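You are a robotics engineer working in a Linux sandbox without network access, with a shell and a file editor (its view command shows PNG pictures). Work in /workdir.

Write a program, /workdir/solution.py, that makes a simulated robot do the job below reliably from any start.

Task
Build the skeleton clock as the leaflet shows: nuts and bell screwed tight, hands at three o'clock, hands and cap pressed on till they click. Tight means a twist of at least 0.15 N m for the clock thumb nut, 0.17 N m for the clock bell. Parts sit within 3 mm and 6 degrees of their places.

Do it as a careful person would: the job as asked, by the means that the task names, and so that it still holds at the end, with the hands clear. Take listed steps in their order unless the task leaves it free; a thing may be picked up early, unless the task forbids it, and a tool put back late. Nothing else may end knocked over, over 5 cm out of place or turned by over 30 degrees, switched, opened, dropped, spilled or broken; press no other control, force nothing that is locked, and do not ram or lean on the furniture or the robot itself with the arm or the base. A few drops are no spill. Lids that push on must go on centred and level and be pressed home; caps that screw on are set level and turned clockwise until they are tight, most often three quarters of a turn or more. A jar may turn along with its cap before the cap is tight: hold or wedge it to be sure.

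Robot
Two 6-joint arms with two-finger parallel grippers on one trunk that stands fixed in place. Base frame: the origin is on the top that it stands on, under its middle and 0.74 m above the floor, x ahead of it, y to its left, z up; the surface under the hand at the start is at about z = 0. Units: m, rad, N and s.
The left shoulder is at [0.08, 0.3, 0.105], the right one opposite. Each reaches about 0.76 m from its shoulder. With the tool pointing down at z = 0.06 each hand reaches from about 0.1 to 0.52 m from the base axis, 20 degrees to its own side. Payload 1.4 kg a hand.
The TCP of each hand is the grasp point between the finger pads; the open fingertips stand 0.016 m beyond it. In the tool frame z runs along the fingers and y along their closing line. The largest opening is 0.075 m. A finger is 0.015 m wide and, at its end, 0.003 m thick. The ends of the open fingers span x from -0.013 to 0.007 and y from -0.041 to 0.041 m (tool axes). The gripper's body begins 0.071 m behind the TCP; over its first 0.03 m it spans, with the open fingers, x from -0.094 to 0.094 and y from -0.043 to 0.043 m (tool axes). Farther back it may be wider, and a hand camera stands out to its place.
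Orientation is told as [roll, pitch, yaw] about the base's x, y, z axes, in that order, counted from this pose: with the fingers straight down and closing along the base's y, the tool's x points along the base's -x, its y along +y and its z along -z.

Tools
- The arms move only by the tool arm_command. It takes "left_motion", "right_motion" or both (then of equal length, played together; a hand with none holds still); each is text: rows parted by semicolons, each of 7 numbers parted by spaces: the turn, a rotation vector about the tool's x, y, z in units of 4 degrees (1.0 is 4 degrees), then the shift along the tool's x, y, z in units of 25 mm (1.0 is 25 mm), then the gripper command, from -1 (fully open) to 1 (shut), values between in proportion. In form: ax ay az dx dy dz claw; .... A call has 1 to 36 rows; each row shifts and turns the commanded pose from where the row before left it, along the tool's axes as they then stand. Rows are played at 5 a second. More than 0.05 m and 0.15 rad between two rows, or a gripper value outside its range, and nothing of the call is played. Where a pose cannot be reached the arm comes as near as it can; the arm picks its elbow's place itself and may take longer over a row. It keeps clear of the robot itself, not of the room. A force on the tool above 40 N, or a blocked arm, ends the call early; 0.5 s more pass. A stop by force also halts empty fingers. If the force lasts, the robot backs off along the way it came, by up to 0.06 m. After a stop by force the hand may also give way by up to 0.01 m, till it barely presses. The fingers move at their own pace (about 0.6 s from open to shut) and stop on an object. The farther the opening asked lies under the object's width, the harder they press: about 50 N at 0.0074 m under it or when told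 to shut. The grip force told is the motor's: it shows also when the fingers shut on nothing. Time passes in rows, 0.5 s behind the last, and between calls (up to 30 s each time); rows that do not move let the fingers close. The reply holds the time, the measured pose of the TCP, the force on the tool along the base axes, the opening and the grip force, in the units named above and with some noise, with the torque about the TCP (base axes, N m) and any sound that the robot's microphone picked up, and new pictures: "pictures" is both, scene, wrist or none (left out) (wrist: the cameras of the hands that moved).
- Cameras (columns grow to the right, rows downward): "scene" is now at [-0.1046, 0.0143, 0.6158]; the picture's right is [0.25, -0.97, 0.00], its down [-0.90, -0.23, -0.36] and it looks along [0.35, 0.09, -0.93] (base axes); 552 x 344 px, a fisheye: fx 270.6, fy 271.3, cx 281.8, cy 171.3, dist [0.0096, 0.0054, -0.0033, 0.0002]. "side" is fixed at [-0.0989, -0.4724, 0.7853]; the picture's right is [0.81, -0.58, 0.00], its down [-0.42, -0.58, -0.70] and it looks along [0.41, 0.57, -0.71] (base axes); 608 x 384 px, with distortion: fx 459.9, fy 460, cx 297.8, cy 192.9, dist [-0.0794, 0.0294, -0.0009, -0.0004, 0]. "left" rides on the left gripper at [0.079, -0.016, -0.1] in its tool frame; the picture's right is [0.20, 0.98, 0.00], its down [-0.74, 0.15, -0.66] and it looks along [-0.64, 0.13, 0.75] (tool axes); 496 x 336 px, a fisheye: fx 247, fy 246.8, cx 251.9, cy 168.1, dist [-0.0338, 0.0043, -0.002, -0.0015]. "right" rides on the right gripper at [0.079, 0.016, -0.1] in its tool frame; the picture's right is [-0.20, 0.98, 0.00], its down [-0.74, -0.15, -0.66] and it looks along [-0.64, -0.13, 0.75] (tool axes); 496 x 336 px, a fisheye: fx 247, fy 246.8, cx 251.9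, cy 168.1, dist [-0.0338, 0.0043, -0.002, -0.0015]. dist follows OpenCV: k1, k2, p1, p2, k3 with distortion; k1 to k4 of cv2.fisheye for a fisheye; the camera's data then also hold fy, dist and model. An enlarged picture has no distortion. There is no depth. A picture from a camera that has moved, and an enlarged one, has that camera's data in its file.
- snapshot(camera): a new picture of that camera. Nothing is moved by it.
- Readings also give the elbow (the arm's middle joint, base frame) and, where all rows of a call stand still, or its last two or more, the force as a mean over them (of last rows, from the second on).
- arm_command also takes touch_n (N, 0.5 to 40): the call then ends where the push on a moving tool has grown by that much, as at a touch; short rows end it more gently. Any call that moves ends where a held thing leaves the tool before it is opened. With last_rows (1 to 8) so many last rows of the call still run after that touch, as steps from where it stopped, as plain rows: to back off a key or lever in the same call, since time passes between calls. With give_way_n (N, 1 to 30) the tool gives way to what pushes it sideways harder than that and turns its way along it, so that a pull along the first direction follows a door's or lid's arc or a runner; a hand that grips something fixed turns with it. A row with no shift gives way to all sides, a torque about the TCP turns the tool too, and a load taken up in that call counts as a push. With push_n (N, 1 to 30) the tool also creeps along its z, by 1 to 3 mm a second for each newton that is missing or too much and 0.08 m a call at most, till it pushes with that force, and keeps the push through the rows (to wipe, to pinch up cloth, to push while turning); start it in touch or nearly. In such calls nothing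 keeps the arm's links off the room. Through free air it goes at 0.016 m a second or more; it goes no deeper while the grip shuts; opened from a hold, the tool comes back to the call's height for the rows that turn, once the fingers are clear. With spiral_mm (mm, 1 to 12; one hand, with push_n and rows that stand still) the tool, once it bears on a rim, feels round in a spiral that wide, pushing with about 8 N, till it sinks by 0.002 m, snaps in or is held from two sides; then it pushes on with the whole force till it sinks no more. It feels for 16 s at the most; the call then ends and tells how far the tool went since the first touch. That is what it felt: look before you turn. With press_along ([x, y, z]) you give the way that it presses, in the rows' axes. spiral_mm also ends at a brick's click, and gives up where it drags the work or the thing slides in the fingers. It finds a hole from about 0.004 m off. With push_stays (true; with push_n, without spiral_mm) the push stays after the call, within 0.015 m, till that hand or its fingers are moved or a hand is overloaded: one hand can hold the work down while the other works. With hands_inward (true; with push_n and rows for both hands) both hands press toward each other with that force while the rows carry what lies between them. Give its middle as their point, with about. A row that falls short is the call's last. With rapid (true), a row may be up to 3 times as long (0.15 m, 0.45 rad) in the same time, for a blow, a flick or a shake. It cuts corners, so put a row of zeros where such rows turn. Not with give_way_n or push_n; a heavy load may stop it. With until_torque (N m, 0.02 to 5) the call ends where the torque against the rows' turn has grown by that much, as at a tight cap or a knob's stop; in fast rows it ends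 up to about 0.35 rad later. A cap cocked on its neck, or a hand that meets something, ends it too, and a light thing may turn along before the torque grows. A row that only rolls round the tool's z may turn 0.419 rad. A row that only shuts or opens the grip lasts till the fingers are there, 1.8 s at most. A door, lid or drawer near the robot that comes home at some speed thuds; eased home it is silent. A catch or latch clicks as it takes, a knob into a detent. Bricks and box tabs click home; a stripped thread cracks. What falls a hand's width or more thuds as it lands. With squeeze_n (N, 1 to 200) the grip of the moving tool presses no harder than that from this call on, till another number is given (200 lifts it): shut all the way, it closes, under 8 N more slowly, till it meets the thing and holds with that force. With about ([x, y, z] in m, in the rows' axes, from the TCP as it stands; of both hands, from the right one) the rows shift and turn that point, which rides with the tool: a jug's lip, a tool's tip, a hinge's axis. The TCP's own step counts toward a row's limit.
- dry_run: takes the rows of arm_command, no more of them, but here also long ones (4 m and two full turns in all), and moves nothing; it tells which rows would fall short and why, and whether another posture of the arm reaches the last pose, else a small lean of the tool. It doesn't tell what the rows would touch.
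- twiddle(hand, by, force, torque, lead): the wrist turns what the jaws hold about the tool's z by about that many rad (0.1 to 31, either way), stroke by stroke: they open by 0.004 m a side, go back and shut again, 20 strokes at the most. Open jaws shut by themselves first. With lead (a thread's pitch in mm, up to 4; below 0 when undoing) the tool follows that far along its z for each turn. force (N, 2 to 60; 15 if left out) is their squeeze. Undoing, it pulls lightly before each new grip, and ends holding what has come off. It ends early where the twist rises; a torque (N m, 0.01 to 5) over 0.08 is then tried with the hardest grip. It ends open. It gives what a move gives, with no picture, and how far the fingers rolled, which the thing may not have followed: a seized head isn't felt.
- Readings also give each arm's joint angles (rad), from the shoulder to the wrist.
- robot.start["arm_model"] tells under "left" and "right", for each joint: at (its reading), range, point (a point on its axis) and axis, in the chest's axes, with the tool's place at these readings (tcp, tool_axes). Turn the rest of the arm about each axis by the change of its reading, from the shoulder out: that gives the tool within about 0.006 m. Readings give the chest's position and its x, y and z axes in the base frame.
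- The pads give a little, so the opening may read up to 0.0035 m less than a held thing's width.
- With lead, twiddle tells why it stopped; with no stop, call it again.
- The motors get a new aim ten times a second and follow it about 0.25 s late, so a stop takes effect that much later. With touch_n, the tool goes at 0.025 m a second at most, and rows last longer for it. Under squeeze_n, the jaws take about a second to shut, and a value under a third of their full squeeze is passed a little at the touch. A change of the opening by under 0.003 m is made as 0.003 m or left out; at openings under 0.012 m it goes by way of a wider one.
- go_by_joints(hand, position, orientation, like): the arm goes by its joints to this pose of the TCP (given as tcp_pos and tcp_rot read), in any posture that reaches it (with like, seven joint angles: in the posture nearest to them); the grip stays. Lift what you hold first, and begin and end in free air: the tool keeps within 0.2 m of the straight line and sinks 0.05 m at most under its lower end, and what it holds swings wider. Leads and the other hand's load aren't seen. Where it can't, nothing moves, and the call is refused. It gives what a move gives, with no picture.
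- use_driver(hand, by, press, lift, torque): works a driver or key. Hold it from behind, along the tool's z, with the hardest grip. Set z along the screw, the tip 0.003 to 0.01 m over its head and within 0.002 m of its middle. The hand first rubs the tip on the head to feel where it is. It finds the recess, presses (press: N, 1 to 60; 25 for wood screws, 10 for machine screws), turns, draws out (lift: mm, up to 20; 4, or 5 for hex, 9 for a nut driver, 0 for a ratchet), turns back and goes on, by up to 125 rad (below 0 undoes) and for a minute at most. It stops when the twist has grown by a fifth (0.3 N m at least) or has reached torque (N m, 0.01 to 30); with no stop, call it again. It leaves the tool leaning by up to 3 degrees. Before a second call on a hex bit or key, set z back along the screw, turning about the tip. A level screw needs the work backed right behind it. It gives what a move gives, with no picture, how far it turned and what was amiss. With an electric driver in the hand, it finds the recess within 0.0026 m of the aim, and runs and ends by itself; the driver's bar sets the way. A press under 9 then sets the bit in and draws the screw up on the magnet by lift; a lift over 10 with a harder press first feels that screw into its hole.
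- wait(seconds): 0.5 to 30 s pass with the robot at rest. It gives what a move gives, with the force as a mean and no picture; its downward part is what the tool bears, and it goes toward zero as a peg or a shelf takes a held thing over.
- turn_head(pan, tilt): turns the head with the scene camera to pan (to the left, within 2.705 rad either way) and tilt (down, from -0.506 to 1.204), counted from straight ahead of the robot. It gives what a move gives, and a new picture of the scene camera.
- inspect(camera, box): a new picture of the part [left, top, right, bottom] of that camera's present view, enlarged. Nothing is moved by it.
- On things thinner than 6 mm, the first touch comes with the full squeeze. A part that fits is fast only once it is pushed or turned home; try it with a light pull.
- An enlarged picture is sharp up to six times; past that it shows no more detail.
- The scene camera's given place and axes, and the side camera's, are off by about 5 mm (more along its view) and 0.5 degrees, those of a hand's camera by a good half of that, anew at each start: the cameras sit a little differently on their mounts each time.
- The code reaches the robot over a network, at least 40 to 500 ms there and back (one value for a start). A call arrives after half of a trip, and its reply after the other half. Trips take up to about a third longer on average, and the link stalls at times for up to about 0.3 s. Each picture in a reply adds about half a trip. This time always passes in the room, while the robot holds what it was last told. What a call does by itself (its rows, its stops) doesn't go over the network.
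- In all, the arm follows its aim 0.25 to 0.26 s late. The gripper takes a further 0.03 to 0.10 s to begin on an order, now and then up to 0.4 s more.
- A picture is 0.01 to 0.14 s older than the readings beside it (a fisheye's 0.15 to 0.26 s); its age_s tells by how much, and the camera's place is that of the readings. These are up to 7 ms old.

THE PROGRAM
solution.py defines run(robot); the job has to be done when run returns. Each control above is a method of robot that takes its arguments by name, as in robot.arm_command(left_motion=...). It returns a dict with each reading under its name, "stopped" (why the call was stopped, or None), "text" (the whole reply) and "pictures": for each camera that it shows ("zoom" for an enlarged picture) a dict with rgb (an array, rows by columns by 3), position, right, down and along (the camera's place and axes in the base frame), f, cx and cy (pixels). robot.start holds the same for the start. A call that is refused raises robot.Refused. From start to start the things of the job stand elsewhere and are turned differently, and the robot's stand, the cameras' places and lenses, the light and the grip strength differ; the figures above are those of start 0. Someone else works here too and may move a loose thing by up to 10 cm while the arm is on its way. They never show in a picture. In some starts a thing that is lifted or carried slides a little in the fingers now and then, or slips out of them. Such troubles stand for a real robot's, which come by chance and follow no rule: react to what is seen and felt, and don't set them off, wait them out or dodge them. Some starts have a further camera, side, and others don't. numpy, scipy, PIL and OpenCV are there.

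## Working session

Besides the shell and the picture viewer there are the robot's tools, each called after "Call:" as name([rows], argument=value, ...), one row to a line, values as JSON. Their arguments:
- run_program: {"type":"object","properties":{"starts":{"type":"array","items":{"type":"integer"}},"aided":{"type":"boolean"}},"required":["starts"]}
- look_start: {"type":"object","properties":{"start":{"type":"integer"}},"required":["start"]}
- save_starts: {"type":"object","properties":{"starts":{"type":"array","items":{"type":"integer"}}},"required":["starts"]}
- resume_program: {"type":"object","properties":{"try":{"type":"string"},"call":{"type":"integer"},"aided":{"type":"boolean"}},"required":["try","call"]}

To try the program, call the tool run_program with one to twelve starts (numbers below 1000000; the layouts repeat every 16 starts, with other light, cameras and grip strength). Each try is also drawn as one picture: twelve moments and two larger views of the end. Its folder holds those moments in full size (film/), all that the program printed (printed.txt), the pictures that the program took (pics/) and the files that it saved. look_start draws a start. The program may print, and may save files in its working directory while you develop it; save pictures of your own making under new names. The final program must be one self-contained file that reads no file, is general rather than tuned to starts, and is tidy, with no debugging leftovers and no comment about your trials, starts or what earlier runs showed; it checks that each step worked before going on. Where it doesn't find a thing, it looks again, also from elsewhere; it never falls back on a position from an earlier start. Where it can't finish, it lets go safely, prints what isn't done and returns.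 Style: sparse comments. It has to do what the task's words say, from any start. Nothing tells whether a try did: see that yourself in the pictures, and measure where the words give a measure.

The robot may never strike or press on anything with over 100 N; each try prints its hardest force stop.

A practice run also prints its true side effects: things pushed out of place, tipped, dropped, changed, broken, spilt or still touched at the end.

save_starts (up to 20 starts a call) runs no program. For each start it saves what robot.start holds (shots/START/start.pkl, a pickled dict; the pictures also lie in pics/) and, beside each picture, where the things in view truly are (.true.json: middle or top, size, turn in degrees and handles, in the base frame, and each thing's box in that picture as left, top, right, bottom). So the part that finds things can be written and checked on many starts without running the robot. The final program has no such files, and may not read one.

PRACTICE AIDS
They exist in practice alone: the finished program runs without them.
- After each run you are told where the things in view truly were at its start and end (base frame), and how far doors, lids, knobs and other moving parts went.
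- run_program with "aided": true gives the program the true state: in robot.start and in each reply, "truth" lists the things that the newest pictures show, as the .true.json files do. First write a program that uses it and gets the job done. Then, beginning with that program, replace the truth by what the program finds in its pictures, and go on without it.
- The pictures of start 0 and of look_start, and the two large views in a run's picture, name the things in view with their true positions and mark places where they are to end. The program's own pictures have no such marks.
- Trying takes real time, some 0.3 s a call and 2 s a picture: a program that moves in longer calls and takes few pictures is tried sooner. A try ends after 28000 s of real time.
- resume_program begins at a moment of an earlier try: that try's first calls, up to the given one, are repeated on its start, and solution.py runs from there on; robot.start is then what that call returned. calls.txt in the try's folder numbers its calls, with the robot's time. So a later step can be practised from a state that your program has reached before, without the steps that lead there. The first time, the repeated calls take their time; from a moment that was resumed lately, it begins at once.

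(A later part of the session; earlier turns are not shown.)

```bash
cd /workdir && cat src/e_arm.py
```

```text
# ---------------------------------------------------------------- arms

STRETCHED = .68  # With a straighter elbow the force readings mean nothing.


def shot_pose(shot):
    return axes_pose(1000 * np.array(shot['position']), shot['right'], shot['down'], shot['along'])


def enlarge(robot, camera, lens, spot, radius):
    """An enlarged shot of a ball around spot, which is given in the fisheye camera's axes."""
    off = np.hypot(spot[0], spot[1]) + 1e-9
    angle = np.arctan2(off, spot[2])
    angle *= 1 + sum(k * angle ** (2 * i + 2) for i, k in enumerate(lens['dist']))
    middle = np.array([lens['cx'], lens['cy']]) + lens['f'] * angle * spot[:2] / off
    size = np.array(lens['rgb'].shape[1::-1])
    half = int(np.clip(lens['f'] * np.arctan2(radius, norm(spot)), size[0] / 12, size[1] / 2))
    x, y = (int(k) for k in np.clip(middle, half, size - half))
    return robot.inspect(camera=camera, box=[x - half, y - half, x + half, y + half])['pictures']['zoom']


class Arm:
    """One arm with its hand camera. Poses are true ones: the readings, corrected by what the camera has shown."""
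    JOINTS = [0, 1, 3, 4, 5, 6]
    HAND = np.array([(-81, -66, -108, 15, 61, -35), (-78, -37, -250, -7, 30, -90), (63, -34, -131, 98, -6, -107)])
    DOUBT = np.r_[.025, .02, .03, .05, .05, .03, .005, .015, .02, .01, 3, 3, 5, .006, .006, .006, 14, 14, 5]

    def __init__(self, robot, side):
        self.robot, self.side = robot, side
        start = robot.start
        model, chest = start['arm_model'][side], 1000 * np.array(start['chest position'])
        self.zero, self.limits, points, axes = (np.array(model[k])[self.JOINTS] for k in ('at', 'range', 'point', 'axis'))
        self.limits[2, 0] = STRETCHED
        self.points, self.axes = 1000 * points + chest, axes / norm(axes, axis=1)[:, None]
        self.rest = axes_pose(1000 * np.array(model['tcp']) + chest, *model['tool_axes'])
        self.errors = np.zeros(len(self.DOUBT))
        self.claw, self.grey, self.clicked, self.fingertips = -1., None, False, (-1., None)
        self.take(start)
        self.aim = self.reading
        self.lens = start['pictures'][side]
        self.mount = inv(self.reading) @ shot_pose(self.lens)

    def take(self, reply):
        def get(name):
            return np.array(reply[f'{self.side}_{name}'])

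        roll, pitch, yaw = get('tcp_rot')
        self.reply, self.q, self.gap = reply, get('joint angles')[self.JOINTS], 1000 * float(get('finger_gap'))
        self.force = np.array(reply.get(f'{self.side}_mean force', get('contact_force')))
        self.torque = get('wrist_torque')
        self.clicked |= any(sound in str(reply.get('heard')) for sound in ('snap', 'click'))
        self.note(at(*1000 * get('tcp_pos'), yaw) @ pose(turn=(0, pitch, 0)) @ pose(turn=(roll, 0, 0)) @ DOWN)
        return reply

    def note(self, reading):
        self.reading = reading
        self.q = self.solve(reading, self.q, true=False, margin=-1.)[0]

    def chain(self, q):
        M, points, axes = np.eye(4), np.zeros((6, 3)), np.zeros((6, 3))
        for i, angle in enumerate(q - self.zero):
            points[i], axes[i] = M[:3, :3] @ self.points[i] + M[:3, 3], M[:3, :3] @ self.axes[i]
            joint = pose(turn=self.axes[i] * angle)
            joint[:3, 3] = self.points[i] - joint[:3, :3] @ self.points[i]
            M = M @ joint
        return M @ self.rest, points, axes

    def true_chain(self, q):
        """The chain with the joints' offsets, their sag under the hand's weight and the shift of the arm's foot."""
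        M, points, axes = self.chain(q)
        lever = (M[:3, 3] + 3 * points[5]) / 4 - points[1:5]
        load = (axes[1:5, 1] * lever[:, 0] - axes[1:5, 0] * lever[:, 1]) / 300
        M, points, axes = self.chain(q + self.errors[:6] + np.r_[0, self.errors[6:10] * load, 0])
        return at(*self.errors[16:]) @ M, points + self.errors[16:], axes

    def solve(self, goal, q=None, true=True, margin=.04, stiff=200.):
        """The joint readings that come nearest to goal and the miss; stiff weighs a radian in mm."""
        low, high = self.limits[:, 0] + margin, self.limits[:, 1] - margin
        if q is None:
            bearing = self.bearing(goal[:3, 3])
            q = np.array([-bearing, .4, 1.3, 1.2, np.pi / 2, wrap(heading_of(goal) - bearing)])
        q = np.clip(q, low, high)
        for _ in range(30):
            M, points, axes = self.true_chain(q) if true else self.chain(q)
            miss = np.r_[goal[:3, 3] - M[:3, 3], stiff * turn_of(goal @ inv(M))]
            slopes = np.vstack([np.cross(axes, M[:3, 3] - points).T, stiff * axes.T])
            pull = slopes.T @ miss
            slopes[:, (q <= low) & (pull < 0) | (q >= high) & (pull > 0)] = 0
            change = np.linalg.solve(slopes.T @ slopes + 4 * np.eye(6), slopes.T @ miss)
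            q = np.clip(q + change / max(1, abs(change).max() / .4), low, high)
            if abs(change).max() < 5e-5:
                break
        return q, norm(miss)

    @property
    def foot(self):
        return self.points[0, :2] + self.errors[16:18]

    def bearing(self, point):
        return np.arctan2(*(point[:2] - self.foot)[::-1])

    def radius(self, point):
        return norm(point[:2] - self.foot)

    @property
    def tool(self):
        return self.true_chain(self.q)[0]

    @property
    def eye(self):
        """The camera's pose in tool axes."""
        return self.mount @ pose(self.errors[10:13], self.errors[13:16])

    def look(self, point, radius, screens=()):
        spot = carry(inv(self.tool @ self.eye), point)
        shot = enlarge(self.robot, self.side, self.lens, spot, radius)
        self.note(shot_pose(shot) @ inv(self.mount))
        tool = self.tool
        picture = Picture(shot, tool @ self.eye, [(Gripper(self.gap), tool), *screens])
        if self.grey is not None:
            picture.grey = self.grey
        return picture

    def row(self, step=np.eye(4)):
        return ' '.join(f'{k:.4f}' for k in np.r_[turn_of(step) / deg(4), step[:3, 3] / 25, self.claw])

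    def send(self, rows, **options):
        """Plays the rows; gives the reason if they were stopped."""
        for i in range(0, len(rows), 36):
            motion = {f'{self.side}_motion': '; '.join(rows[i:i + 36])}
            try:
                reply = self.take(self.robot.arm_command(**motion, **options))
            except self.robot.Refused as refusal:
                raise Trouble(f'a move was refused: {refusal}')
            stopped = reply['stopped'] or 'out of reach' in reply['text'] and 'a pose is out of reach'
            if stopped:
                if 'left the tool' in stopped:
                    self.take(self.robot.wait(seconds=1.5))
                self.aim = self.reading
                return stopped
        return None

    def rows(self, poses, pace, swing=.13):
        steps = [inv(A) @ B for A, B in zip(poses, poses[1:])]
        costs = np.cumsum([0] + [max(norm(s[:3, 3]) / pace, norm(turn_of(s)) / swing, 1e-6) for s in steps])
        rows, last = [], poses[0]
        for cost in np.linspace(0, costs[-1], int(np.ceil(costs[-1])) + 1)[1:]:
            i = min(np.searchsorted(costs, cost), len(steps)) - 1
            share = (cost - costs[i]) / (costs[i + 1] - costs[i])
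            now = poses[i] @ pose(share * steps[i][:3, 3], share * turn_of(steps[i]))
            rows.append(self.row(inv(last) @ now))
            last = now
        return rows

    def follow(self, *legs, pace=40., fine=True, **options):
        """Goes through each leg's joint readings; a fine move keeps the motors' aim as far ahead as it now is."""
        first = last = self.reading if fine else self.aim
        rows = []
        for leg in filter(len, legs):
            poses = [last] + [self.chain(q)[0] for q in leg]
            rows += self.rows(poses, pace) + [self.row()]
            last = poses[-1]
        self.aim = self.aim @ inv(first) @ last
        return self.send(rows + [self.row()] * (1 if pace < 20 else 4), **options)

    def move(self, *goals, **options):
        """Straight on through the goals."""
        path = [self.q]
        for goal in goals:
            q, miss = self.solve(goal, path[-1], margin=.005)
            if miss > 2:
                raise Trouble('a pose is out of reach')
            path.append(q)
        return self.follow(path[1:], **options)

    def approach(self, goal):
        """Comes down to goal with every joint moving one set way, so that their friction always leaves the same error."""
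        q, miss = self.solve(goal, self.q, margin=.005)
        if miss > 2:
            raise Trouble('a pose is out of reach')
        self.follow([np.clip(q + (.02, -.022, -.028, .025, .028, .035), *self.limits.T)], [q], pace=5)

    def settle(self, goal, within=.7, tries=3):
        for _ in range(tries):
            miss = twist(inv(self.tool) @ goal)
            if norm(miss[:3]) < within and norm(miss[3:]) < within / 100:
                break
            self.move(goal, pace=15)

    def feel(self, goal, force=8., within=1.2):
        """Goes slowly to goal, unless something is in the way; gives the way that is left."""
        way = goal[:3, 3] - self.tool[:3, 3]
        left, stalls = norm(way), 0
        way = way / left
        while left > within and stalls < 2:
            stopped = self.move(goal, pace=5, touch_n=force)
            before, left = left, (goal[:3, 3] - self.tool[:3, 3]) @ way
            stalls += (1 + bool(stopped)) * (left > before - .8)
        return left

    def relax(self):
        """Takes the strain out of the arm."""
        step, self.aim = inv(self.aim) @ self.reading, self.reading
        if norm(step[:3, 3]) > 1.5:
            self.send([self.row(step)])

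    def column(self, start, q, height):
        """Joint readings on the way straight up from start, leaning only where the arm has to."""
        path = [q]
        rise = height - carry(start, (0, 0, TIP))[2]
        for by in np.linspace(0, rise, int(max(rise, 0) / 15) + 2)[1:] if rise > 1 else ():
            path.append(self.solve(raised(start, by), path[-1], stiff=15.)[0])
        return path

    def route(self, goal, rise, drop, tuck=None):
        """Up till the fingertips are at rise, across (if asked, drawn in to the radius tuck) and down from drop."""
        up, down = self.column(self.tool, self.q, rise), self.column(goal, self.solve(goal)[0], drop)[::-1]
        stops = [up[-1], down[0]]
        if tuck:
            inward = -np.sign(self.foot[1])
            ways = [inward * min(inward * self.bearing(self.chain(q)[0][:3, 3]), 1.2) for q in stops]
            stops[1:1] = [self.solve(self.posture(way, tuck, max(rise, drop)), stiff=15.)[0] for way in ways]
        across = [q for a, b in zip(stops, stops[1:]) for q in np.linspace(a, b, int(abs(a - b).max() / .05) + 2)[1:]]
        return up[1:], across, down[1:]

    def elbow_room(self, q, cloud=np.zeros((0, 3))):
        """How far the hand keeps from the robot's body, and the wrist from the head's mast and the cloud."""
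        tool, points, axes = self.chain(q)
        foot = points[0] * (1, 1, 0)
        rods = ((60 * UP, (-130, 0, 480), 24), (20 * UP, 21 * UP, 49), (foot, foot + 60 * UP, 49),
                (points[1] - 25 * axes[1], points[1] + 25 * axes[1], 37), (points[1], points[2], 39))
        lines = np.vstack([np.linspace(a, b, 12) for a, b, _ in rods])
        near = (carry(inv(tool), lines) * (1, np.sign(foot[1]), 1))[:, None]
        hand = norm(np.maximum(np.maximum(self.HAND[:, :3] - near, near - self.HAND[:, 3:]), 0), axis=2).min(1)
        wrist = np.array([points[3], points[4], points[4] + 60 * axes[4]])
        return min((hand - np.repeat([rod[2] for rod in rods], 12)).min(), cdist(wrist, lines[:12]).min() - 62,
                   cdist(wrist + self.errors[16:], cloud[cloud[:, 2] > 60]).min(initial=99) - 42)

    def allows(self, path):
        """Whether the robot would follow these joint readings; near its own body or the other arm, it is asked."""
        if min(map(self.elbow_room, path)) > 25 and max(abs(q[0]) for q in path) < 1.3:
            return True
        poses = [self.aim] + [self.chain(q)[0] for q in path[::-(len(path) // 30 + 1)][::-1]]
        rows = '; '.join(self.row(inv(A) @ B) for A, B in zip(poses, poses[1:]))
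        return 'every row is in reach' in self.robot.dry_run(**{f'{self.side}_motion': rows})['text']

    def posture(self, bearing, radius, height):
        return tool_at(carry(at(*self.foot, height, bearing), (radius, 0, 0)), bearing)

    def ease(self, cloud, *goals):
        """How comfortably the arm goes through the goals; below zero, it can't."""
        q, ease = None, 1.
        for goal in goals:
            if goal[2, 2] > -.4 or self.radius(goal[:3, 3]) > 740:
                return -1.
            q, miss = self.solve(goal, q, margin=.07)
            if miss > .3:
                return -1.
            slack = np.minimum(q - self.limits[:, 0], self.limits[:, 1] - q).min()
            ease = min(ease, slack / .3, self.elbow_room(q, cloud) / 25, 2 - 1.8 * abs(q[4] - np.pi / 2))
        return ease

    def open(self, gap):
        self.claw = float(np.clip(1 - gap / 37.5, -1, 1))
        return self.send([self.row()] * 2)

    def shut(self, squeeze=200):
        self.claw = 1.
        return self.send([self.row()] * 3, squeeze_n=squeeze)

    def see_fingers(self):
        """Finds the middle between the open fingertips in the camera's axes."""
        self.take(self.robot.wait(seconds=1))
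        self.mount = inv(self.reading) @ shot_pose(self.robot.snapshot(camera=self.side)['pictures'][self.side])
        picture, shape = self.look(carry(self.tool, (6, 0, 5)), 56), fingers_shape(self.gap)
        picture.camera, picture.screens = self.mount, []
        starts = best_places(picture, shape, [at(0, 0, z) for z in range(-10, 11, 2)], grid((0, 0), 10, .75), .75, 6, 2)
        fit = best_of(Fit(shape, M, [picture], (4, 4, 4, .005, .005, .005), 1) for _, M in starts)
        if fit.score > self.fingertips[0]:
            self.fingertips = fit.score, carry(inv(self.mount) @ fit.pose, (0, 0, TIP))

    def adjust(self, sights, place):
        """Fits the arm's errors to sights of a thing at place, each of joint readings and the thing's pose in the camera."""
        def misses(x):
            self.errors = x * self.DOUBT
            rows = [x, (carry(self.eye, self.fingertips[1]) - TIP * UP) / .25]
            for q, seen in sights:
                rows.append(twist(inv(self.true_chain(q)[0]) @ place @ inv(self.eye @ seen)) / (.6, .6, .6, .003, .003, .003))
            return np.concatenate(rows)

        x = least_squares(misses, self.errors / self.DOUBT, loss='soft_l1', f_scale=3, max_nfev=25).x
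        return np.sqrt(np.mean(misses(x)[len(x):] ** 2))
```

```bash
cd /workdir && cat src/f_bench.py
```

```text
# ---------------------------------------------------------------- the bench

SHEET = np.array([(.56 * z, y, z) for z in range(0, 270, 12) for y in range(-216, 217, 12)], float)
KITS = Shape().block(-122, 18, 440, 470, 0, 20).block(-110, 30, 470, 640, 0, 80)
KITS.block(-105, -15, -500, -420, 0, 45).block(-130, 0, -590, -510, 0, 130)
NEIGHBOURS = [(-130, 435, 25, 900), (-900, 560, 900, 900), (-110, -900, -5, -420), (-900, -900, 900, -470), (220, -900, 900, -390)]
PLINTH = -88, -81, 165, 81
RACKS = [(-100, 85, 180, 405), (-30, -240, 200, -100)]
PEGS = Shape().block(-70, 150, 115, 375, 0, 22).skin() - DECK * UP


def within(points, zones):
    u, v, _ = points.T
    return np.any([(a < u) & (u < c) & (b < v) & (v < d) for a, b, c, d in zones], 0)


def neighbours():
    """The other kits on the bench and their leaflets, as they stand round the clock's base."""
    sheets = [carry(M, SHEET) for M in (at(5, -669), at(365, -600, 0, np.pi), at(235, 795))]
    return np.vstack([KITS.skin(), *sheets]) - DECK * UP


class Sheet:
    """The leaflet as something that blocks a view."""

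    @staticmethod
    def hides(points, eye):
        depths = points @ (1, 0, -.56)
        aside = points[:, 1] + (eye[1] - points[:, 1]) * depths / (depths - eye @ (1, 0, -.56))
        return (depths > 20) & (abs(aside) < 218)


class Bench:
    """What is known to stand on the bench, and moves that keep clear of it."""

    def __init__(self, robot):
        self.robot = robot
        self.left, self.right = Arm(robot, 'left'), Arm(robot, 'right')
        self.clock, self.base, self.site, self.leaflet, self.rails = base_shape(), None, None, None, None
        self.things, self.fixed, self.ghosts, self.kits, self.cramped = [], [], [], neighbours(), 0

    def idle(self, arm):
        """The other arm, and where it waits while this one works."""
        other, bearing = (self.right, .1) if arm is self.left else (self.left, .9)
        return other, other.posture(bearing, 190, 165)

    def cloud(self, arm, but=None, now=False):
        """Points on everything that the arm's hand must not touch, with the other arm as it is now or parked."""
        other, parked = self.idle(arm)
        body = Shape().rod(48, 0, 50).rod(105, 130, 450, *(other.tool if now else parked)[:2, 3])
        body.rod(40, 0, 60, *arm.foot).rod(45, 0, 100, *other.foot).rod(60, 100, 400, *other.foot)
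        things = [carry(thing.place, thing.part.skin) for thing in self.things if thing is not but and thing.sure]
        kits, pegs = carry(self.site, self.kits), carry(self.site, PEGS)
        if but is not None:
            kits = kits[norm(kits - but.middle, axis=1) > (but.part.radius + 30 * self.cramped) * bool(self.cramped)]
            pegs = pegs[norm(pegs - but.middle, axis=1) > but.part.radius + 35 + 30 * self.cramped]
        return np.vstack([body.skin(), carry(self.leaflet, SHEET), carry(self.base, self.clock.skin()), kits, pegs, *things])

    @staticmethod
    def room(tool, gap, cloud, load=None):
        """How far the hand, and a load given as points in tool axes, keep from the cloud and the top."""
        gripper = Gripper(gap)
        near = carry(inv(tool), cloud)
        near = near[(abs(near - (0, 0, -100)) < (130, 130, 180)).all(1)]
        room = min(gripper.distance(near).min(initial=50), gripper.lowest(tool))
        return room if load is None else min(room, cKDTree(load).query(near, distance_upper_bound=50)[0].min(initial=50))

    def go(self, arm, goal, load=None, but=None, then=()):
        """Takes the hand to goal by the first way that has room enough; then are poses that have to follow."""
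        cloud, ways = self.cloud(arm, but, True), []
        hang = 0 if load is None else max(carry(goal, UP * TIP)[2] - carry(goal, load)[:, 2].min(), 0)
        onward = [arm.solve(M)[0] for M in then]
        for rise, drop, tuck in ((75, 75, None), (75, 130, None), (130, 75, None), (130, 130, None), (135, 135, 300), (130, 75, 280), (75, 130, 280),
                                 (150, 150, 200), (75, 75, 260), (130, 0, 240), (0, 130, 240), (0, 0, None)):
            legs = arm.route(goal, rise + hang, drop + hang, tuck)
            path = [arm.q, *sum(legs, [])]
            rooms = [min(self.room(arm.true_chain(q)[0], arm.gap, cloud, load), arm.elbow_room(q, cloud) + 10) for q in path]
            steps = np.arange(len(rooms))
            want = np.minimum(np.minimum(rooms[0] + 2 * steps, rooms[-1] + 2 * steps[::-1]) - 3, 15)
            lack = (want - rooms).max()
            if lack <= 0 and arm.allows(path + onward):
                break
            if 0 < lack < 12:
                ways.append((lack, legs, path))
        else:
            legs = next((legs for _, legs, path in sorted(ways, key=lambda way: way[0]) if arm.allows(path + onward)), None)
            if legs is None:
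                raise Trouble('there is no clear way')
        stopped = arm.follow(*legs, fine=False)
        if stopped:
            print('   STOP', (rise, drop, tuck), round(lack, 1), 'q', arm.q.round(2), 'elbow', arm.elbow_room(arm.q).round(), 'tip', carry(arm.tool, TIP * UP).round(), 'goal', arm.solve(goal)[0].round(2), 'least', round(min(map(arm.elbow_room, path))), [arm.reply[arm.side + '_elbow']])  #DBG
            raise Trouble(stopped)

    def goes(self, *args, **options):
        try:
            self.go(*args, **options)
        except Trouble as trouble:
            print('   no go:', trouble)  #DBG
            return False
        return True

    def use(self, arm):
        """Parks the other arm."""
        other, parked = self.idle(arm)
        if apart(other.tool, parked) > 30:
            self.go(other, parked)

    @property
    def screens(self):
        return [(Sheet, self.leaflet), (self.clock, self.base)]

    def in_sight(self, point, eye):
        """Whether the leaflet, and for a point beside it the clock, leave the view from eye free."""
        screens = self.screens[:1] if self.floors(point[None])[1][0] else self.screens
        return not any(screen.hides(carry(inv(M), [point]), carry(inv(M), eye))[0] for screen, M in screens)

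    def viewpoints(self, arm, point):
        """Poses from which point is seen from well above and clear of the fingers, each from another side."""
        cloud, rays = self.cloud(arm), []
        for turn in (0, .8, -.8, 1.5, -1.5):
            for aside, (height, lean) in product((0, .45, -.45), ((140, .1), (140, .25), (130, .45), (105, -.05), (75, -.35))):
                tool = tool_at((0, 0, height), arm.bearing(point) + turn, lean)
                camera = tool @ arm.eye
                ray = camera[:3, :3] @ (aside, -.36, 1)
                goal = at(*(point - camera[:3, 3] - ray * (point[2] - camera[2, 3]) / ray[2])[:2]) @ tool
                if (arm.radius(goal[:3, 3]) < 160 or any(norm(ray - other) < .33 for other in rays)
                        or not self.in_sight(point, (goal @ arm.eye)[:3, 3])):
                    continue
                if self.room(goal, arm.gap, cloud) > 20 and arm.ease(cloud, goal) > .2 and arm.elbow_room(arm.solve(goal)[0], cloud) > 12:
                    rays.append(ray)
                    yield goal
                    break

    def view(self, arm, point, radius, skip=0):
        self.use(arm)
        for goal in islice(self.viewpoints(arm, point), skip, None):
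            if self.goes(arm, goal):
                return arm.look(point, radius, self.screens)
        return None

    def overlook(self, shape, middle, span, radius, step, z, turn):
        """Where the head's camera sees a big level thing within span of middle and turned by up to turn."""
        lens = self.robot.turn_head(pan=.2, tilt=.85)['pictures']['scene']
        shot = enlarge(self.robot, 'scene', lens, carry(inv(shot_pose(lens)), middle), radius)
        picture = Picture(shot, shot_pose(shot))
        stances = [at(0, 0, z, yaw) for yaw in np.arange(-turn, turn + .01, .07)]
        places = best_places(picture, shape, stances, grid(middle, span, step), step, 4, 2.5 * step)
        if not places:
            raise Trouble('the head camera does not make out the kit')
        fit = best_of(Fit(shape, M, [picture], (10, 10, 3, .003, .003, .05), step) for _, M in places)
        print('overlook %.2f' % fit.score, fit.pose[:3, 3].round(1), np.degrees(yaw_of(fit.pose)).round(2))  #DBG
        return level(fit.pose, z)

    def see_plate(self, middle, place=None):
        """Looks for the front plate round middle, unless its rough place is known; tells whether it is there."""
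        if place is None:
            picture = self.view(self.left, middle, 210) or self.view(self.right, middle, 210)
            place = picture and plate_in(picture, middle)
            if place is None:
                return False
        picture = self.view(self.left, place[:3, 3], 150) or self.view(self.right, place[:3, 3], 150)
        fit = picture and fit_widely(picture, PLATE.shape, place, 15)
        dbg('plate', picture, PLATE, fit, place)  #DBG
        if not fit or fit.score < .5:
            return False
        place = level(fit.pose) if tilt_of(fit.pose) < .04 else fit.pose
        self.things = [thing for thing in self.things if thing.part is not PLATE] + [Thing(PLATE, place, fit.score)]
        return True

    def calibrate(self, arm, shape, place):
        """Learns the arm's errors from views of a big thing at place; tells whether the views agree."""
        self.use(arm)
        arm.errors = 0 * arm.errors
        arm.see_fingers()
        sights, cloud, spread = [], self.cloud(arm), np.inf
        for x, y, turn, lean in ((0, 0, 0, .1), (0, 0, 1.1, 0), (-10, 20, -1.6, 0), (30, 0, -.8, .45), (-40, 0, .6, -.25),
                                 (-10, 40, -.9, -.1), (50, 10, .7, .3), (0, -40, 1.5, .1), (-30, -20, -.3, .3)):
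            heading = arm.bearing(place[:3, 3])
            goal = tool_at(carry(at(*place[:2, 3], 140, heading), (x, y, 0)), heading + turn, lean)
            goal = arm.true_chain(arm.solve(goal, stiff=15., margin=.08)[0])[0]
            if self.room(goal, arm.gap, cloud) < 18 or arm.ease(cloud, goal) < 0 or not self.goes(arm, goal):
                continue
            if arm.fingertips[0] < .87:
                arm.see_fingers()
            picture = arm.look(carry(place, (10, 0, 0)), 135)
            fit = fit_widely(picture, shape, place, 54 if len(sights) < 3 else 12)
            if fit.score > .5:
                sights.append((arm.q, inv(picture.camera) @ fit.pose))
                spread = arm.adjust(sights, place)
        print('calibrated', arm.side, len(sights), 'spread %.2f' % spread, 'tips %.2f' % arm.fingertips[0], (arm.errors / arm.DOUBT).round(1), arm.errors[16:].round(1))  #DBG
        return len(sights) > 3 and spread < 4

    def nearer(self, point):
        """The arm to look at a point; the left one, which does the building, has the first choice."""
        return self.left if self.left.radius(point) < max(400, self.right.radius(point)) else self.right

    def floors(self, points):
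        """Which points are over the open bench, clear of the leaflets and the other kits, and which over the clock."""
        behind, aside, up = carry(inv(self.leaflet), points).T
        clock = within(carry(inv(self.base), points), [PLINTH])
        taken = clock | within(carry(inv(self.site), points), NEIGHBOURS)
        return ~taken & ((behind < .56 * up - 4) | (abs(aside) > 225)) & (points[:, 0] > -70), clock

    def on_top(self, points):
        """Which points are on the bench's own top."""
        return self.floors(points)[0] & ~within(carry(inv(self.site), points), RACKS)

    def tiles(self, spots):
        """Pictures of the spots, each of which is 15 mm over the floor that it is meant for."""
        for spot in spots:
            picture = self.view(self.nearer(spot), spot, 110)
            if picture:
                yield spot, picture

    def cover(self, arm, turn=0):
        """Tiles that together show the arm's share of the bench; each turn takes others, and goes farther out."""
        spots = carry(level(self.site, 15), grid((35, 30), (345 + 30 * turn, 450 + 30 * turn), 15))
        spots = np.array([spot for spot in spots[self.floors(spots)[0]]
                          if self.nearer(spot) is arm and 55 < arm.radius(spot) < 630 and norm(spot[:2]) > 55])
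        spans, unseen = cdist(spots, spots), np.ones(len(spots))
        for i in np.argsort([300 * arm.bearing(spot) * np.cos(2 * turn) + arm.radius(spot) * np.sin(2 * turn + .5) for spot in spots]):
            if unseen[i]:
                choices = sorted(np.flatnonzero(spans[i] < 80), key=lambda j: -unseen @ (spans[j] < 82))
                for j in choices[:50:12]:
                    picture = self.view(arm, spots[j], 110, turn)
                    if picture:
                        unseen[(spans[j] < 82) & picture.visible(spots)] = 0
                        yield spots[j], picture
                        break
                unseen[spans[i] < 35] = 0

    def notice(self, tiles, parts, tipped):
        """Adds what the tiles show of these parts to the known things."""
        for part, (spot, picture) in product(parts, tiles):
            spots = disc(spot, 90, 2.5) + (spot[2] - 15) * UP
            built = [thing for thing in self.fixed if thing.heights.max() > spot[2] - 3]
            for thing in sightings(picture, part, spots[self.floors(spots + 10 * UP)[int(spot[2] > 20)]], 2.5, tipped):
                if not any(map(thing.resembles, self.ghosts)) and not any(other.explains(thing) for other in built):
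                    self.things.append(thing)
        self.things = sift(self.things)

    def loose(self, part, sure=True):
        return sorted((thing for thing in self.things if thing.part is part and thing.sure == sure), key=lambda thing: -thing.score)

    def forget(self, thing):
        self.things = [other for other in self.things if other is not thing]

    def examine(self, thing, arm=None):
        """Looks at a doubtful thing from several sides; gives it as it truly lies, if it is there."""
        part, arm = thing.part, arm or self.nearer(thing.middle)
        if part is PLATE:
            return self.see_plate(thing.middle) and self.loose(PLATE)[0]
        self.use(arm)
        goals = (goal for goal in self.viewpoints(arm, thing.middle) if self.goes(arm, goal))
        pictures = [arm.look(thing.middle, part.reach + 30, self.screens) for _ in islice(goals, 3)]
        spots = disc(thing.middle, 20, 1.5) + max(thing.heights.min() - 4, 0) * UP
        guesses = [seen for picture, tipped in product(pictures[:2], (False, True))
                   for seen in sightings(picture, part, spots, 1.5, tipped)[:3]]
        seen = agreed(part, [thing] + guesses, pictures) if pictures else None
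        for picture in pictures:  #DBG
            dbg('examine', picture, part, type('F', (), dict(pose=seen.place, score=seen.score, count=0)), thing.place)  #DBG
        self.forget(thing)
        if not seen or seen.score < .56 + .08 * (part.colour == 'black') or any(map(seen.is_within, self.fixed + self.loose(part))):
            self.ghosts.append(thing)
            return None
        if part is DIAL:
            seen.place = twelve_ahead(pictures[0], seen.place)
        self.things = sift(self.things + [seen])
        return seen

    def confirm(self, part, least):
        """Examines the likeliest doubtful sightings of a part till one holds good."""
        return any(self.examine(thing) for thing in self.loose(part, False)[:3] if thing.score > least and thing in self.things)

    def search(self, part, tiles):
        """Goes through the tiles till one more such part is surely seen."""
        self.ghosts = []
        if part is PLATE:
            return any(self.see_plate(spot) for spot, _ in islice(tiles, 0, None, 3))
        for tile, tipped in ((tile, tipped) for tile in tiles for tipped in (False, True)):
            self.notice([tile], [part], tipped)
            if self.confirm(part, .62):
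                return True
        return self.confirm(part, .48)

    def seek(self, part, middle):
        """Looks round a spot, on the bench and on the clock, for a part that has moved or fallen."""
        spots = [(middle[0] + r * np.cos(way), middle[1] + r * np.sin(way), 15) for r, n in ((0, 1), (85, 5)) for way in circle(n)]
        if apart(at(*middle), self.base @ at(40, 0)) < 200:
            tops = (25, 45, 72)[:1 + (len(self.fixed) > 1) + (len(self.fixed) > 9)]
            spots[1:1] = [carry(level(self.base, top), (u, 0, 15)) for top, u in product(tops, (-15, 95))]
        return self.search(part, self.tiles(np.array(spots)))

    def see_clock(self):
        """Finds the base and the leaflet, and calibrates the left arm on the base."""
        for _ in range(3):
            self.base = self.site = self.overlook(self.clock, (320, 150, 25), (90, 170), 260, 5, DECK, .42)
            self.leaflet = self.overlook(leaflet_shape(), carry(self.base, (250, 0, 100)), (70, 160), 330, 8, 0, .14)
            if self.calibrate(self.left, self.clock, self.base):
                break
            self.use(self.right)
        else:
            raise Trouble('the left camera does not make out the clock')
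        pictures = list(filter(None, (self.view(self.left, carry(self.leaflet, (15, y, 25)), 130) for y in (190, -190))))
        fit = best_of(Fit(leaflet_shape(), self.leaflet, pictures, (12, 12, 1, .01, .02, .04), 4, start=self.leaflet @ at(*spot))
                      for spot in grid((0, 0), 10, 10))
        if fit.score > .6:
            self.leaflet = level(fit.pose, 0)

    def first_tiles(self, arm):
        """Pictures of the arm's share of the bench, from which it also learns how the top looks to its camera."""
        tiles, colours = list(self.cover(arm)), []
        for spot, picture in tiles:
            points = disc(spot, 100, 8)
            colours += list(picture.colours(points)[self.on_top(points) & picture.inside(points)])
        arm.grey = np.median(colours, 0)
        for spot, picture in tiles:
            picture.grey = arm.grey
            keep_tile(spot, picture)  #DBG
        return tiles

    def survey(self):
        """Calibrates both arms and looks over the whole bench."""
        self.see_clock()
        tiles = self.first_tiles(self.left)
        self.use(self.right)
        self.use(self.left)
        middle = carry(self.base, (90, -180, 0))
        self.rails = self.overlook(PLATE.shape, middle, 110, 230, 5, 12, .42)
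        if not any((self.see_plate(middle, self.rails) or self.seek(PLATE, middle))
                   and self.calibrate(self.right, PLATE.shape, self.loose(PLATE)[0].place) for _ in range(3)):
            raise Trouble('the front plate does not show')
        tiles += self.first_tiles(self.right)
        self.notice(tiles, LOOSE, False)
        for thing in self.things:
            thing.sure |= thing.score > .7 and tilt_of(thing.place) < .06 and thing.part is not PILLAR
        for tipped, part in product((None, False, True), LOOSE):
            if tipped is not None and len(self.loose(part)) < part.count:
                self.notice(tiles, [part], tipped)
            while len(self.loose(part)) < part.count and self.confirm(part, .5):
                pass
        self.things = [thing for thing in self.things if thing.sure]
```

```bash
cd /workdir && cat src/g_hands.py
```

```text
# ---------------------------------------------------------------- picking and placing

LEANS = (.1, .18, .25, .32, -.05, .4, -.2, .55, -.35, .7, -.48, -.6, .85, -.8, -.95, 1.)
WAYS = circle(24)


def backed(tool, by):
    return tool @ at(0, 0, -by)


def turned_like(M, other):
    """M, turned about its own z to be nearest to the other."""
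    R = M[:3, :3].T @ other[:3, :3]
    return M @ at(0, 0, 0, np.arctan2(R[1, 0] - R[0, 1], R[0, 0] + R[1, 1]))


def clearance(tool, thing):
    """How far the tool has to draw back for its fingertips to be higher than the thing."""
    return max(thing.heights.max() - Gripper(0).lowest_finger(tool), 0) / max(-tool[2, 2], .5)


class Grip:
    """A way to hold a part by a waist; grasp is the TCP's pose in the part's axes."""

    def __init__(self, part, waist, grasp, worth=1.):
        self.part, self.waist, self.grasp, self.worth, self.merit = part, waist, grasp, worth, None

    def restings(self, spot, liking):
        """The best ways to leave the part on a spot, as (worth, goals); the more upright it ends there, the better."""
        part, yaw = self.part, heading_of(self.grasp)
        if part is PLATE:
            return [(self.worth, self, lambda: [(spot, 1)])]
        x, _, z = (at(0, 0, 0, -yaw) @ self.grasp)[:3, 2]
        rests, leans = part.topples(yaw), wrap(np.arctan2(x, -z) - TILTS)
        worths = np.exp(-1.2 * abs(rests) - .8 * abs(wrap(TILTS - rests))) * (1 - .2 * abs(leans - .1))
        worths *= (abs(leans) < 1) & (rests == np.roll(rests, 1)) & (rests == np.roll(rests, -1))

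        def goals(tilt):
            M = part.standing(pose(turn=(0, tilt, 0)) @ at(0, 0, -part.height / 2, -yaw))
            drop = max(1 - Gripper(self.waist.width + 8).lowest_finger(M @ self.grasp), 0)
            for way in WAYS:
                goal = at(*spot[:2], drop, way) @ M
                yield goal, liking(goal) * np.exp(-drop / 8)

        return [(self.worth * worths[i], self, partial(goals, TILTS[i])) for i in np.argsort(-worths)[:5] if worths[i]]

    def seatings(self, seat, eye):
        """The same for its seat, on which a round part may be turned any way; of another, much should show from eye."""
        part, turns = self.part, WAYS - heading_of(self.grasp)
        worth = self.worth * (1 - (lean_of(self.grasp) / .66) ** 2)
        if part.keyed:
            rim = part.shape.edges[norm(part.shape.edges[:, :2], axis=1) > .4 * part.radius, :3]
            hidden = Gripper(self.waist.width).hides(carry(inv(self.grasp), rim), eye) | part.shape.hides(rim, carry(self.grasp, eye))
            turns, worth = [0], worth * (1 - .7 * hidden.mean() ** 2)
        return [(worth, self, lambda: ((seat @ at(0, 0, 0, turn), 1) for turn in turns))]


def grips(thing, waists, fine=False):
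    """All ways in which the fingers fit round these waists of a thing and keep over what it lies on."""
    part, found, bottom = thing.part, [], thing.heights.min()
    ways, leans = (circle(48), np.arange(-1, 1.11, .05)) if fine else (WAYS, LEANS)
    first = np.arctan2(thing.place[2, 1], thing.place[2, 0]) if np.sin(tilt_of(thing.place)) > .05 else 0
    floor, leeway = (-1, 10) if part is PLATE else (bottom + 1.5, 5)
    for (rank, waist), yaw in product(enumerate(waists), (np.pi / 2, -np.pi / 2) if part is PLATE else first + ways):
        x, y, z = (thing.place @ at(0, 0, 0, yaw))[2, :3]
        for lean in leans if abs(y) < .3 else ():
            tool = thing.place @ waist.grasp(yaw, lean + np.arctan2(-x, z))
            lift = max(floor - Gripper(waist.width + 12).lowest_finger(tool), 0)
            grasp = inv(thing.place) @ raised(tool, lift)
            own = carry(inv(grasp), part.points)
            if lift < leeway and all(Gripper(waist.width + by).finger_distance(own).min() > .9 for by in (3, 12)):
                found.append(Grip(part, waist, grasp, .8 ** rank * (1 - .2 * abs(lean - .1) - .5 * abs(y) - .04 * lift)))
    return found


class Handler(Bench):
    """Finds, picks up and sets down parts. While a part is held, hold is its pose in tool axes."""
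    holder = held = hold = width = None
    barred = ()

    def find(self, part):
        """The loose parts of that kind, nearest first; if none is known, the bench is searched again."""
        for turn, arm in product((0, 1, 2), (self.left, self.right)):
            if self.loose(part) or self.confirm(part, .5):
                break
            print(f'Searching for the {part.name}.')
            self.search(part, self.cover(arm, turn))
        if not self.loose(part):
            raise Lost(f'the {part.name} is not to be found')
        return sorted(self.loose(part), key=lambda thing: self.left.radius(thing.middle) + 500 * (thing.score < .65))

    def locate(self, arm, thing, span):
        """Looks closely at a thing and corrects its place; tells whether it is there."""
        part, before = thing.part, thing.place
        picture = arm.look(thing.middle, part.reach + span + 6, self.screens * (thing in self.things))
        loose = part.doubt(span, 4, .08)
        fits = [Fit(part.shape, before, [picture], loose, 2)]
        if span > 5 or fits[0].score < .6:
            stances = [at(0, 0, z) @ at(*-before[:2, 3]) @ before for z in range(-9, 10, 3)]
            for _, M in best_places(picture, part.rough, stances, grid(before[:2, 3], max(span, 8), 1.5), 1.5, 5, 4):
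                fits.append(Fit(part.shape, M, [picture], loose, 1.5))
        fit = max(fits, key=lambda fit: rating(picture, part, fit) * min(fit.count / 60, 1) - .002 * (fit.pose - before)[2, 3] ** 2)
        if tilt_of(fit.pose) < .05:
            fit = Fit(part.shape, level(fit.pose), [picture], part.doubt(2, 3, .004), .7)
        dbg('locate', picture, part, fit, before)  #DBG
        if max(rating(picture, part, fit), fit.score - .1) < (.36 if norm((fit.pose - before)[:3, 3]) < 3.5 else .5):
            return False
        place = twelve_ahead(picture, fit.pose) if part is DIAL else fit.pose
        thing.place, thing.eye = place if part.keyed else turned_like(place, before), picture.camera[:3, 3]
        self.things = [other for other in self.things if other is thing or other.part is PLATE
                       or norm(other.middle - thing.middle) > min(part.radius, 12) + min(other.part.radius, 12) - 4]
        return True

    def merit(self, arm, tool, start, gap, cloud):
        """How good it is to come straight from start to tool: 1 at best, not above 0 if it can't be done."""
        heading = wrap(heading_of(tool) - arm.bearing(tool[:3, 3]))
        if -tool[2, 2] < .45 or Gripper(gap).lowest(tool) < 4 or abs(heading) > 2.3:
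            return -1.
        ease = arm.ease(cloud, tool, start)
        room = min(self.room(M, gap, cloud) for M in (start, (start + tool) / 2, tool)) + min(self.cramped, 4) if ease > 0 else 0
        return -1. if room < 1 else min(ease, room / 5) * (1 - .04 * abs(heading))

    def plan(self, arm, thing, options, rise):
        """The best (merit, grip, goal) among the options for taking the thing to a goal from rise above it."""
        cloud, known, best = self.cloud(arm, thing), {}, (0., None, None)
        for worth, grip, goals in sorted(options, key=lambda option: -option[0]):
            if best[0] > .85 * worth:
                break
            if grip.merit is None:
                tool = thing.place @ grip.grasp
                barred = any(apart(bar, tool) < 25 and norm(turn_of(inv(bar) @ tool)) < .4 for bar in self.barred)
                grip.merit = 0 if barred else self.merit(arm, tool, backed(tool, clearance(tool, thing) + 12), grip.waist.width + 12, cloud)
            for goal, liking in goals() if grip.merit > .05 and worth * grip.merit > best[0] else ():
                tool = goal @ grip.grasp
                key = grip.waist, *np.round(tool[:3] * (12, 12, 12, .25)).ravel()
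                if key not in known:
                    known[key] = self.merit(arm, tool, raised(tool, rise), grip.waist.width + 7, cloud)
                merit = worth * liking * (min(grip.merit, known[key]) + .1 * (grip.merit + known[key])) / 1.2
                if known[key] > .05 and merit > best[0]:
                    best = merit, grip, goal
        return best

    def pick(self, arm, thing, grip):
        """Takes the thing up; if it is not as planned, notes what was seen and gives up."""
        part, planned, grasp, width = thing.part, thing.place, grip.grasp, grip.waist.width
        clear = clearance(planned @ grasp, thing)
        print('pick', arm.side, part.name, thing.middle.round(), 'tilt %.0f' % np.degrees(tilt_of(planned)), 'waist', part.waists.index(grip.waist), 'lean %.2f' % -np.arcsin((planned @ grasp)[2, 0]), 'merit %.2f' % grip.merit)  #DBG
        self.use(arm)
        arm.open(min(width + 13, 75))
        self.barred += planned @ grasp,
        self.go(arm, backed(planned @ grasp, clear + 22), then=[planned @ grasp], but=thing)
        for span, back in (20, clear + 6), (4, clear + 3):
            if not self.locate(arm, thing, span):
                self.forget(thing)
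                self.seek(part, thing.middle)
                raise Trouble(f'the {part.name} is not where it was')
            if norm(turn_of(inv(planned) @ thing.place)) > .15 or apart(planned, thing.place) > 15:
                self.examine(thing, arm)
                raise Trouble(f'the {part.name} lies otherwise than it seemed')
            arm.settle(backed(thing.place @ grasp, back), 1.)
        if arm.feel(thing.place @ grasp) > (4 if part is PLATE else 2.5):
            st(arm, 'blocked')  #DBG
            arm.move(backed(arm.tool, clear + 10), pace=15)
            raise Trouble(f'something is in the way by the {part.name}')
        self.locate(arm, thing, 2)
        arm.settle(thing.place @ grasp, 1.5, 1)
        arm.shut()
        st(arm, 'shut')  #DBG
        if not -4 < arm.gap - width < 1.5:
            self.release(arm, width + 13, clear + 10)
            self.examine(thing, arm)
            raise Trouble(f'the fingers missed the {part.name}')
        self.forget(thing)
        self.holder, self.held, self.hold, self.width = arm, part, inv(arm.tool) @ thing.place, width
        self.hold[1, 3] -= carry(self.hold, UP * grip.waist.height)[1]
        self.barred, self.cramped = (), 0
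        arm.follow(arm.column(arm.tool, arm.q, carry(arm.tool, TIP * UP)[2] + 30)[1:], pace=12)
        self.check_hold(arm, part)

    def check_hold(self, arm, part, picture=None):
        """Measures how the part sits in the fingers."""
        if self.slipped:
            raise Trouble(f'the {part.name} has slipped from the fingers')
        guess = arm.tool @ self.hold
        picture = picture or arm.look(carry(guess, UP * part.height / 2), part.reach + 10)
        fit = Fit(part.shape, guess, [picture], part.doubt(1.5, 1.5, .02), 1.5)
        pivot = arm.tool @ at(0, 0, TIP - 4)
        for enough, turns in (.6, (-.3, -.15, 0, .15, .3)), (.45, (-.9, -.75, -.6, -.45, .45, .6, .75, .9)):
            if fit.score < enough:
                starts = [pivot @ pose((x, 0, z), (0, turn, 0)) @ inv(pivot) @ guess for x, z, turn in product((-3, 0, 3), (-3, 0, 3, 6), turns)]
                other = best_of(Fit(part.shape, M, [picture], part.doubt(2, 2, .08), 1.5) for M in starts)
                fit = other if other.score > max(fit.score + .08, 1 - enough) else fit
        dbg('hold', picture, part, fit, guess)  #DBG
        if fit.score > .4:
            ray, back = fit.pose[:3, 3] - picture.camera[:3, 3], (guess - fit.pose)[:3, 3]
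            blur = (.02 + .25 * norm(ray) / picture.f) * norm(ray) / part.reach
            slide = .5 + norm(np.cross(back, ray)) / norm(ray)
            self.hold = inv(arm.tool) @ at(*ray * (back @ ray) / (ray @ ray) * blur ** 2 / (blur ** 2 + slide ** 2)) @ fit.pose

    def release(self, arm, gap, back):
        arm.relax()
        arm.open(min(gap, 75))
        self.holder = self.hold = None
        arm.follow([arm.solve(backed(arm.tool, by), arm.q, stiff=60.)[0] for by in np.linspace(0, back, 5)[1:]], pace=12)

    def let_go(self, arm, margin):
        thing = Thing(self.held, arm.tool @ self.hold)
        self.release(arm, self.width + 8, clearance(arm.tool, thing) + margin)
        return thing

    @property
    def slipped(self):
        return self.holder is not None and self.holder.gap < self.width - 5

    def recover(self, look=True):
        """After a failed try: stands a part that is still held on the bench, or looks for one that fell."""
        arm, part = self.holder, self.held
        if self.slipped:
            middle = carry(arm.tool @ self.hold, UP * part.height / 2)
            self.release(arm, self.width + 8, 25)
            if look:
                self.seek(part, middle)
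        elif arm:
            self.set_down(arm, part, islice(self.free_spots(arm, Thing(part, arm.tool @ self.hold)), 8))
        elif self.left.claw > .5:
            self.left.open(self.left.gap + 13)

    def bring(self, arm, part, goal, rise):
        """Lifts the held part off any pin that it is on, and carries it to rise above goal."""
        place, rods = inv(self.base) @ arm.tool @ self.hold, self.clock.rods
        lift = rods[norm(rods[:, :2] - place[:2, 3], axis=1) < 4, 4].max(initial=-99) + 5 - place[2, 3]
        if lift > 1:
            arm.follow(arm.column(arm.tool, arm.q, carry(arm.tool, TIP * UP)[2] + lift)[1:], pace=8)
        self.go(arm, raised(goal, rise) @ inv(self.hold), carry(self.hold, part.skin), then=[goal @ inv(self.hold)])
        self.check_hold(arm, part)

    def set_down(self, arm, part, spots, liking=lambda goal: 1.):
        """Leaves the held part, as upright as it can, on the first of the spots that will do; gives it as it then lies."""
        grip = Grip(part, Waist(self.width, 0), inv(self.hold))
        grip.merit = 1.
        for spot in spots:
            merit, _, goal = self.plan(arm, None, grip.restings(spot, liking), 15)
            if merit:
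                break
        else:
            raise Trouble(f'there is no room to put the {part.name} down')
        print('put', goal[:3, 3].round(), 'tilt %.0f' % np.degrees(tilt_of(goal)), 'lean %.2f' % -np.arcsin((goal @ grip.grasp)[2, 0]), 'merit %.2f' % merit)  #DBG
        upright = -self.hold[2, 2] > .6 and tilt_of(goal) < .05 and self.width == part.waist.width
        self.bring(arm, part, goal, 14)
        arm.feel(raised(goal, -4) @ inv(self.hold), 5)
        st(arm, 'set down')  #DBG
        thing = self.let_go(arm, 20)
        self.things.append(thing)
        if not (upright and self.locate(arm, thing, 8) or self.examine(thing)):
            self.seek(part, thing.middle)

    def free_spots(self, arm, thing):
        """Free spots that the arm and the left one reach, the handiest first; for the front plate, its pose on the rails."""
        if thing.part is PLATE:
            yield self.rails
            return
        spots = grid((250, 150), (150, 400), 15)
        room = cKDTree(self.cloud(arm, thing)[:, :2]).query(spots[:, :2])[0] - max(thing.part.reach, 22)
        left, own = (np.array([some.radius(spot) for spot in spots]) for some in (self.left, arm))
        cost = np.maximum(abs(left - 290), abs(own - 290)) + .1 * norm(spots - self.base[:3, 3], axis=1) - 2 * np.minimum(room, 30)
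        cost[~self.on_top(spots) | (room < 8) | (np.maximum(left, own) > 430) | (np.minimum(left, own) < 170)] = np.inf
        while np.isfinite(cost.min()):
            spot = spots[cost.argmin()]
            cost[norm(spots - spot, axis=1) < 35] = np.inf
            yield spot

    def is_bare(self, arm, spot, thing):
        """Whether a look shows nothing on the spot, but maybe the thing itself."""
        radius = max(thing.part.reach + 8, 28)
        if norm((thing.middle - spot)[:2]) < radius + thing.part.reach + 15 and thing.heights.min() < 5:
            return True
        picture = self.view(arm, spot, radius + 25)
        if not picture:
            return False
        points = disc(spot, radius, 2)
        points = points[picture.inside(points) & ~Gripper(arm.gap + 4).hides(carry(inv(arm.tool), points), arm.eye[:3, 3])]
        if len(points) < radius ** 2 / 3:
            return False
        colours = picture.colours(points) + 1
        r, g, b = (colours / np.median(colours, 0)).T
        odd = (abs(r - b) > .09 * (r + g + b)) | (abs(np.log((r + g + b) / 3)) > .55)
        print('   bare', spot, len(points), odd.mean().round(3))  #DBG
        return odd.mean() < .01

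    def prospects(self, thing, seat):
        """A measure of how well the left hand could go on with the thing from a pose: stand it up, or take it to the seat."""
        part, cloud, known = thing.part, self.cloud(self.left, thing), {}

        def liking(goal):
            tilt, key = tilt_of(goal), tuple(np.round(np.r_[5 * goal[:3, 2], goal[:2, 3] / 15]))
            if np.sin(tilt) < .4:
                turn = yaw_of(inv(seat) @ goal) - self.left.bearing(goal[:3, 3]) + self.left.bearing(seat[:3, 3])
                return .65 + .35 * np.cos(turn) if part.keyed else 1.
            if key not in known:
                yaw, lean = np.arctan2(goal[2, 1], goal[2, 0]), min(.37 * tilt, .58)
                tools = [goal @ part.waist.grasp(*way) for way in ((yaw, lean - tilt), (yaw + np.pi, tilt - lean))]
                known[key] = max(self.merit(self.left, tool, backed(tool, 25), part.waist.width + 12, cloud) for tool in tools)
            return .4 + .6 * max(known[key], 0)

        return liking

    def stagings(self, thing, liking):
        """Arms and grips for the thing, and spots to take it to; those that leave it best come first."""
        arms = sorted((self.left, self.right), key=lambda arm: arm.radius(thing.middle))
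        ways = {arm: grips(thing, thing.part.waists, self.cramped > 0) for arm in arms if arm.radius(thing.middle) < 740}
        for least, arm in product((.35, .09, 0), ways):
            for spot in islice(self.free_spots(arm, thing), 16):
                options = [option for way in ways[arm] for option in way.restings(spot, liking) if option[0] > least]
                merit, grip, _ = self.plan(arm, thing, options, 15)
                ways[arm] = [way for way in ways[arm] if way.merit is None or way.merit > .05]
                if merit > least:
                    yield arm, grip, spot

    def blocker(self, thing, liking):
        """A loose part without which the thing could be taken."""
        others = [other for other in self.things if other is not thing and other.part is not PLATE and other.sure]
        for other in sorted(others, key=lambda other: norm(other.middle - thing.middle))[:3]:
            other.sure = False
            free = norm(other.middle - thing.middle) < 200 and any(self.stagings(thing, liking))
            other.sure = True
            if free:
                return other
        return None

    def nudge(self, thing):
        """Pushes a thing that can't be gripped toward open room with the shut fingers."""
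        arm, middle, low = self.nearer(thing.middle), thing.middle, thing.heights.min()
        points, cloud, best = carry(thing.place, thing.part.skin), self.cloud(arm, thing), (0., None, None)
        walls = cKDTree(cloud[cloud[:, 2] > low + 6][:, :2])
        for way in circle(16):
            push = np.array([np.cos(way), np.sin(way), 0])
            rooms = np.array([min(walls.query((points + by * push)[:, :2])[0].min(), 35) for by in (0, 12, 24, 36)])
            end = middle + 50 * push
            gain = 6 + rooms[-1] - rooms[0] - .3 * (max(arm.radius(end), 450) - max(arm.radius(middle), 450))
            if rooms.min() < rooms[0] - 2 or gain < best[0] or not np.any(self.floors(end[None])):
                continue
            tip = middle * (1, 1, 0) + (low + 5) * UP - (((middle - points) @ push).max() + 12) * push
            for turn, lean in product((0, .7, -.7, 1.4, -1.4), (.1, .45, -.25, .75)):
                tool = tool_at(tip, arm.bearing(tip) + turn, lean)
                merit = gain * min(self.merit(arm, tool, backed(tool, clearance(tool, thing) + 12), 0, np.vstack([cloud, points])),
                                   self.merit(arm, at(*48 * push) @ tool, tool, 0, cloud))
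                if merit > best[0]:
                    best = merit, tool, push
        merit, tool, push = best
        print('nudge', thing.part.name, middle.round(), 'merit %.1f' % merit, push)  #DBG
        if merit:
            self.use(arm)
            arm.open(0)
            self.go(arm, backed(tool, clearance(tool, thing) + 12), then=[tool])
            if arm.feel(tool) < 4:
                arm.feel(at(*48 * push) @ tool, 12, 4)
            self.release(arm, 0, clearance(tool, thing) + 12)
            arm.open(40)
            self.forget(thing)
            self.seek(thing.part, middle + 36 * push)

    def stage(self, thing, seat, onward=True):
        """Moves the thing to a bare spot, and there turns it nearer to how the left hand can take it to its seat."""
        part, liking = thing.part, self.prospects(thing, seat)
        for arm, grip, spot in islice(self.stagings(thing, liking), 12):
            if part is PLATE or self.is_bare(arm, spot, thing):
                self.pick(arm, thing, grip)
                return self.set_down(arm, part, [spot], liking)
        other = onward and self.cramped and self.blocker(thing, liking)
        self.barred, self.cramped = (), self.cramped + 1
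        if other and self.cramped % 2 == 0:
            return self.stage(other, seat, False)
        thing = self.examine(thing)
        if thing and self.cramped > 2 and part is not PLATE:
            self.nudge(thing)
        raise Trouble(f'there is no way to take the {part.name}')
```

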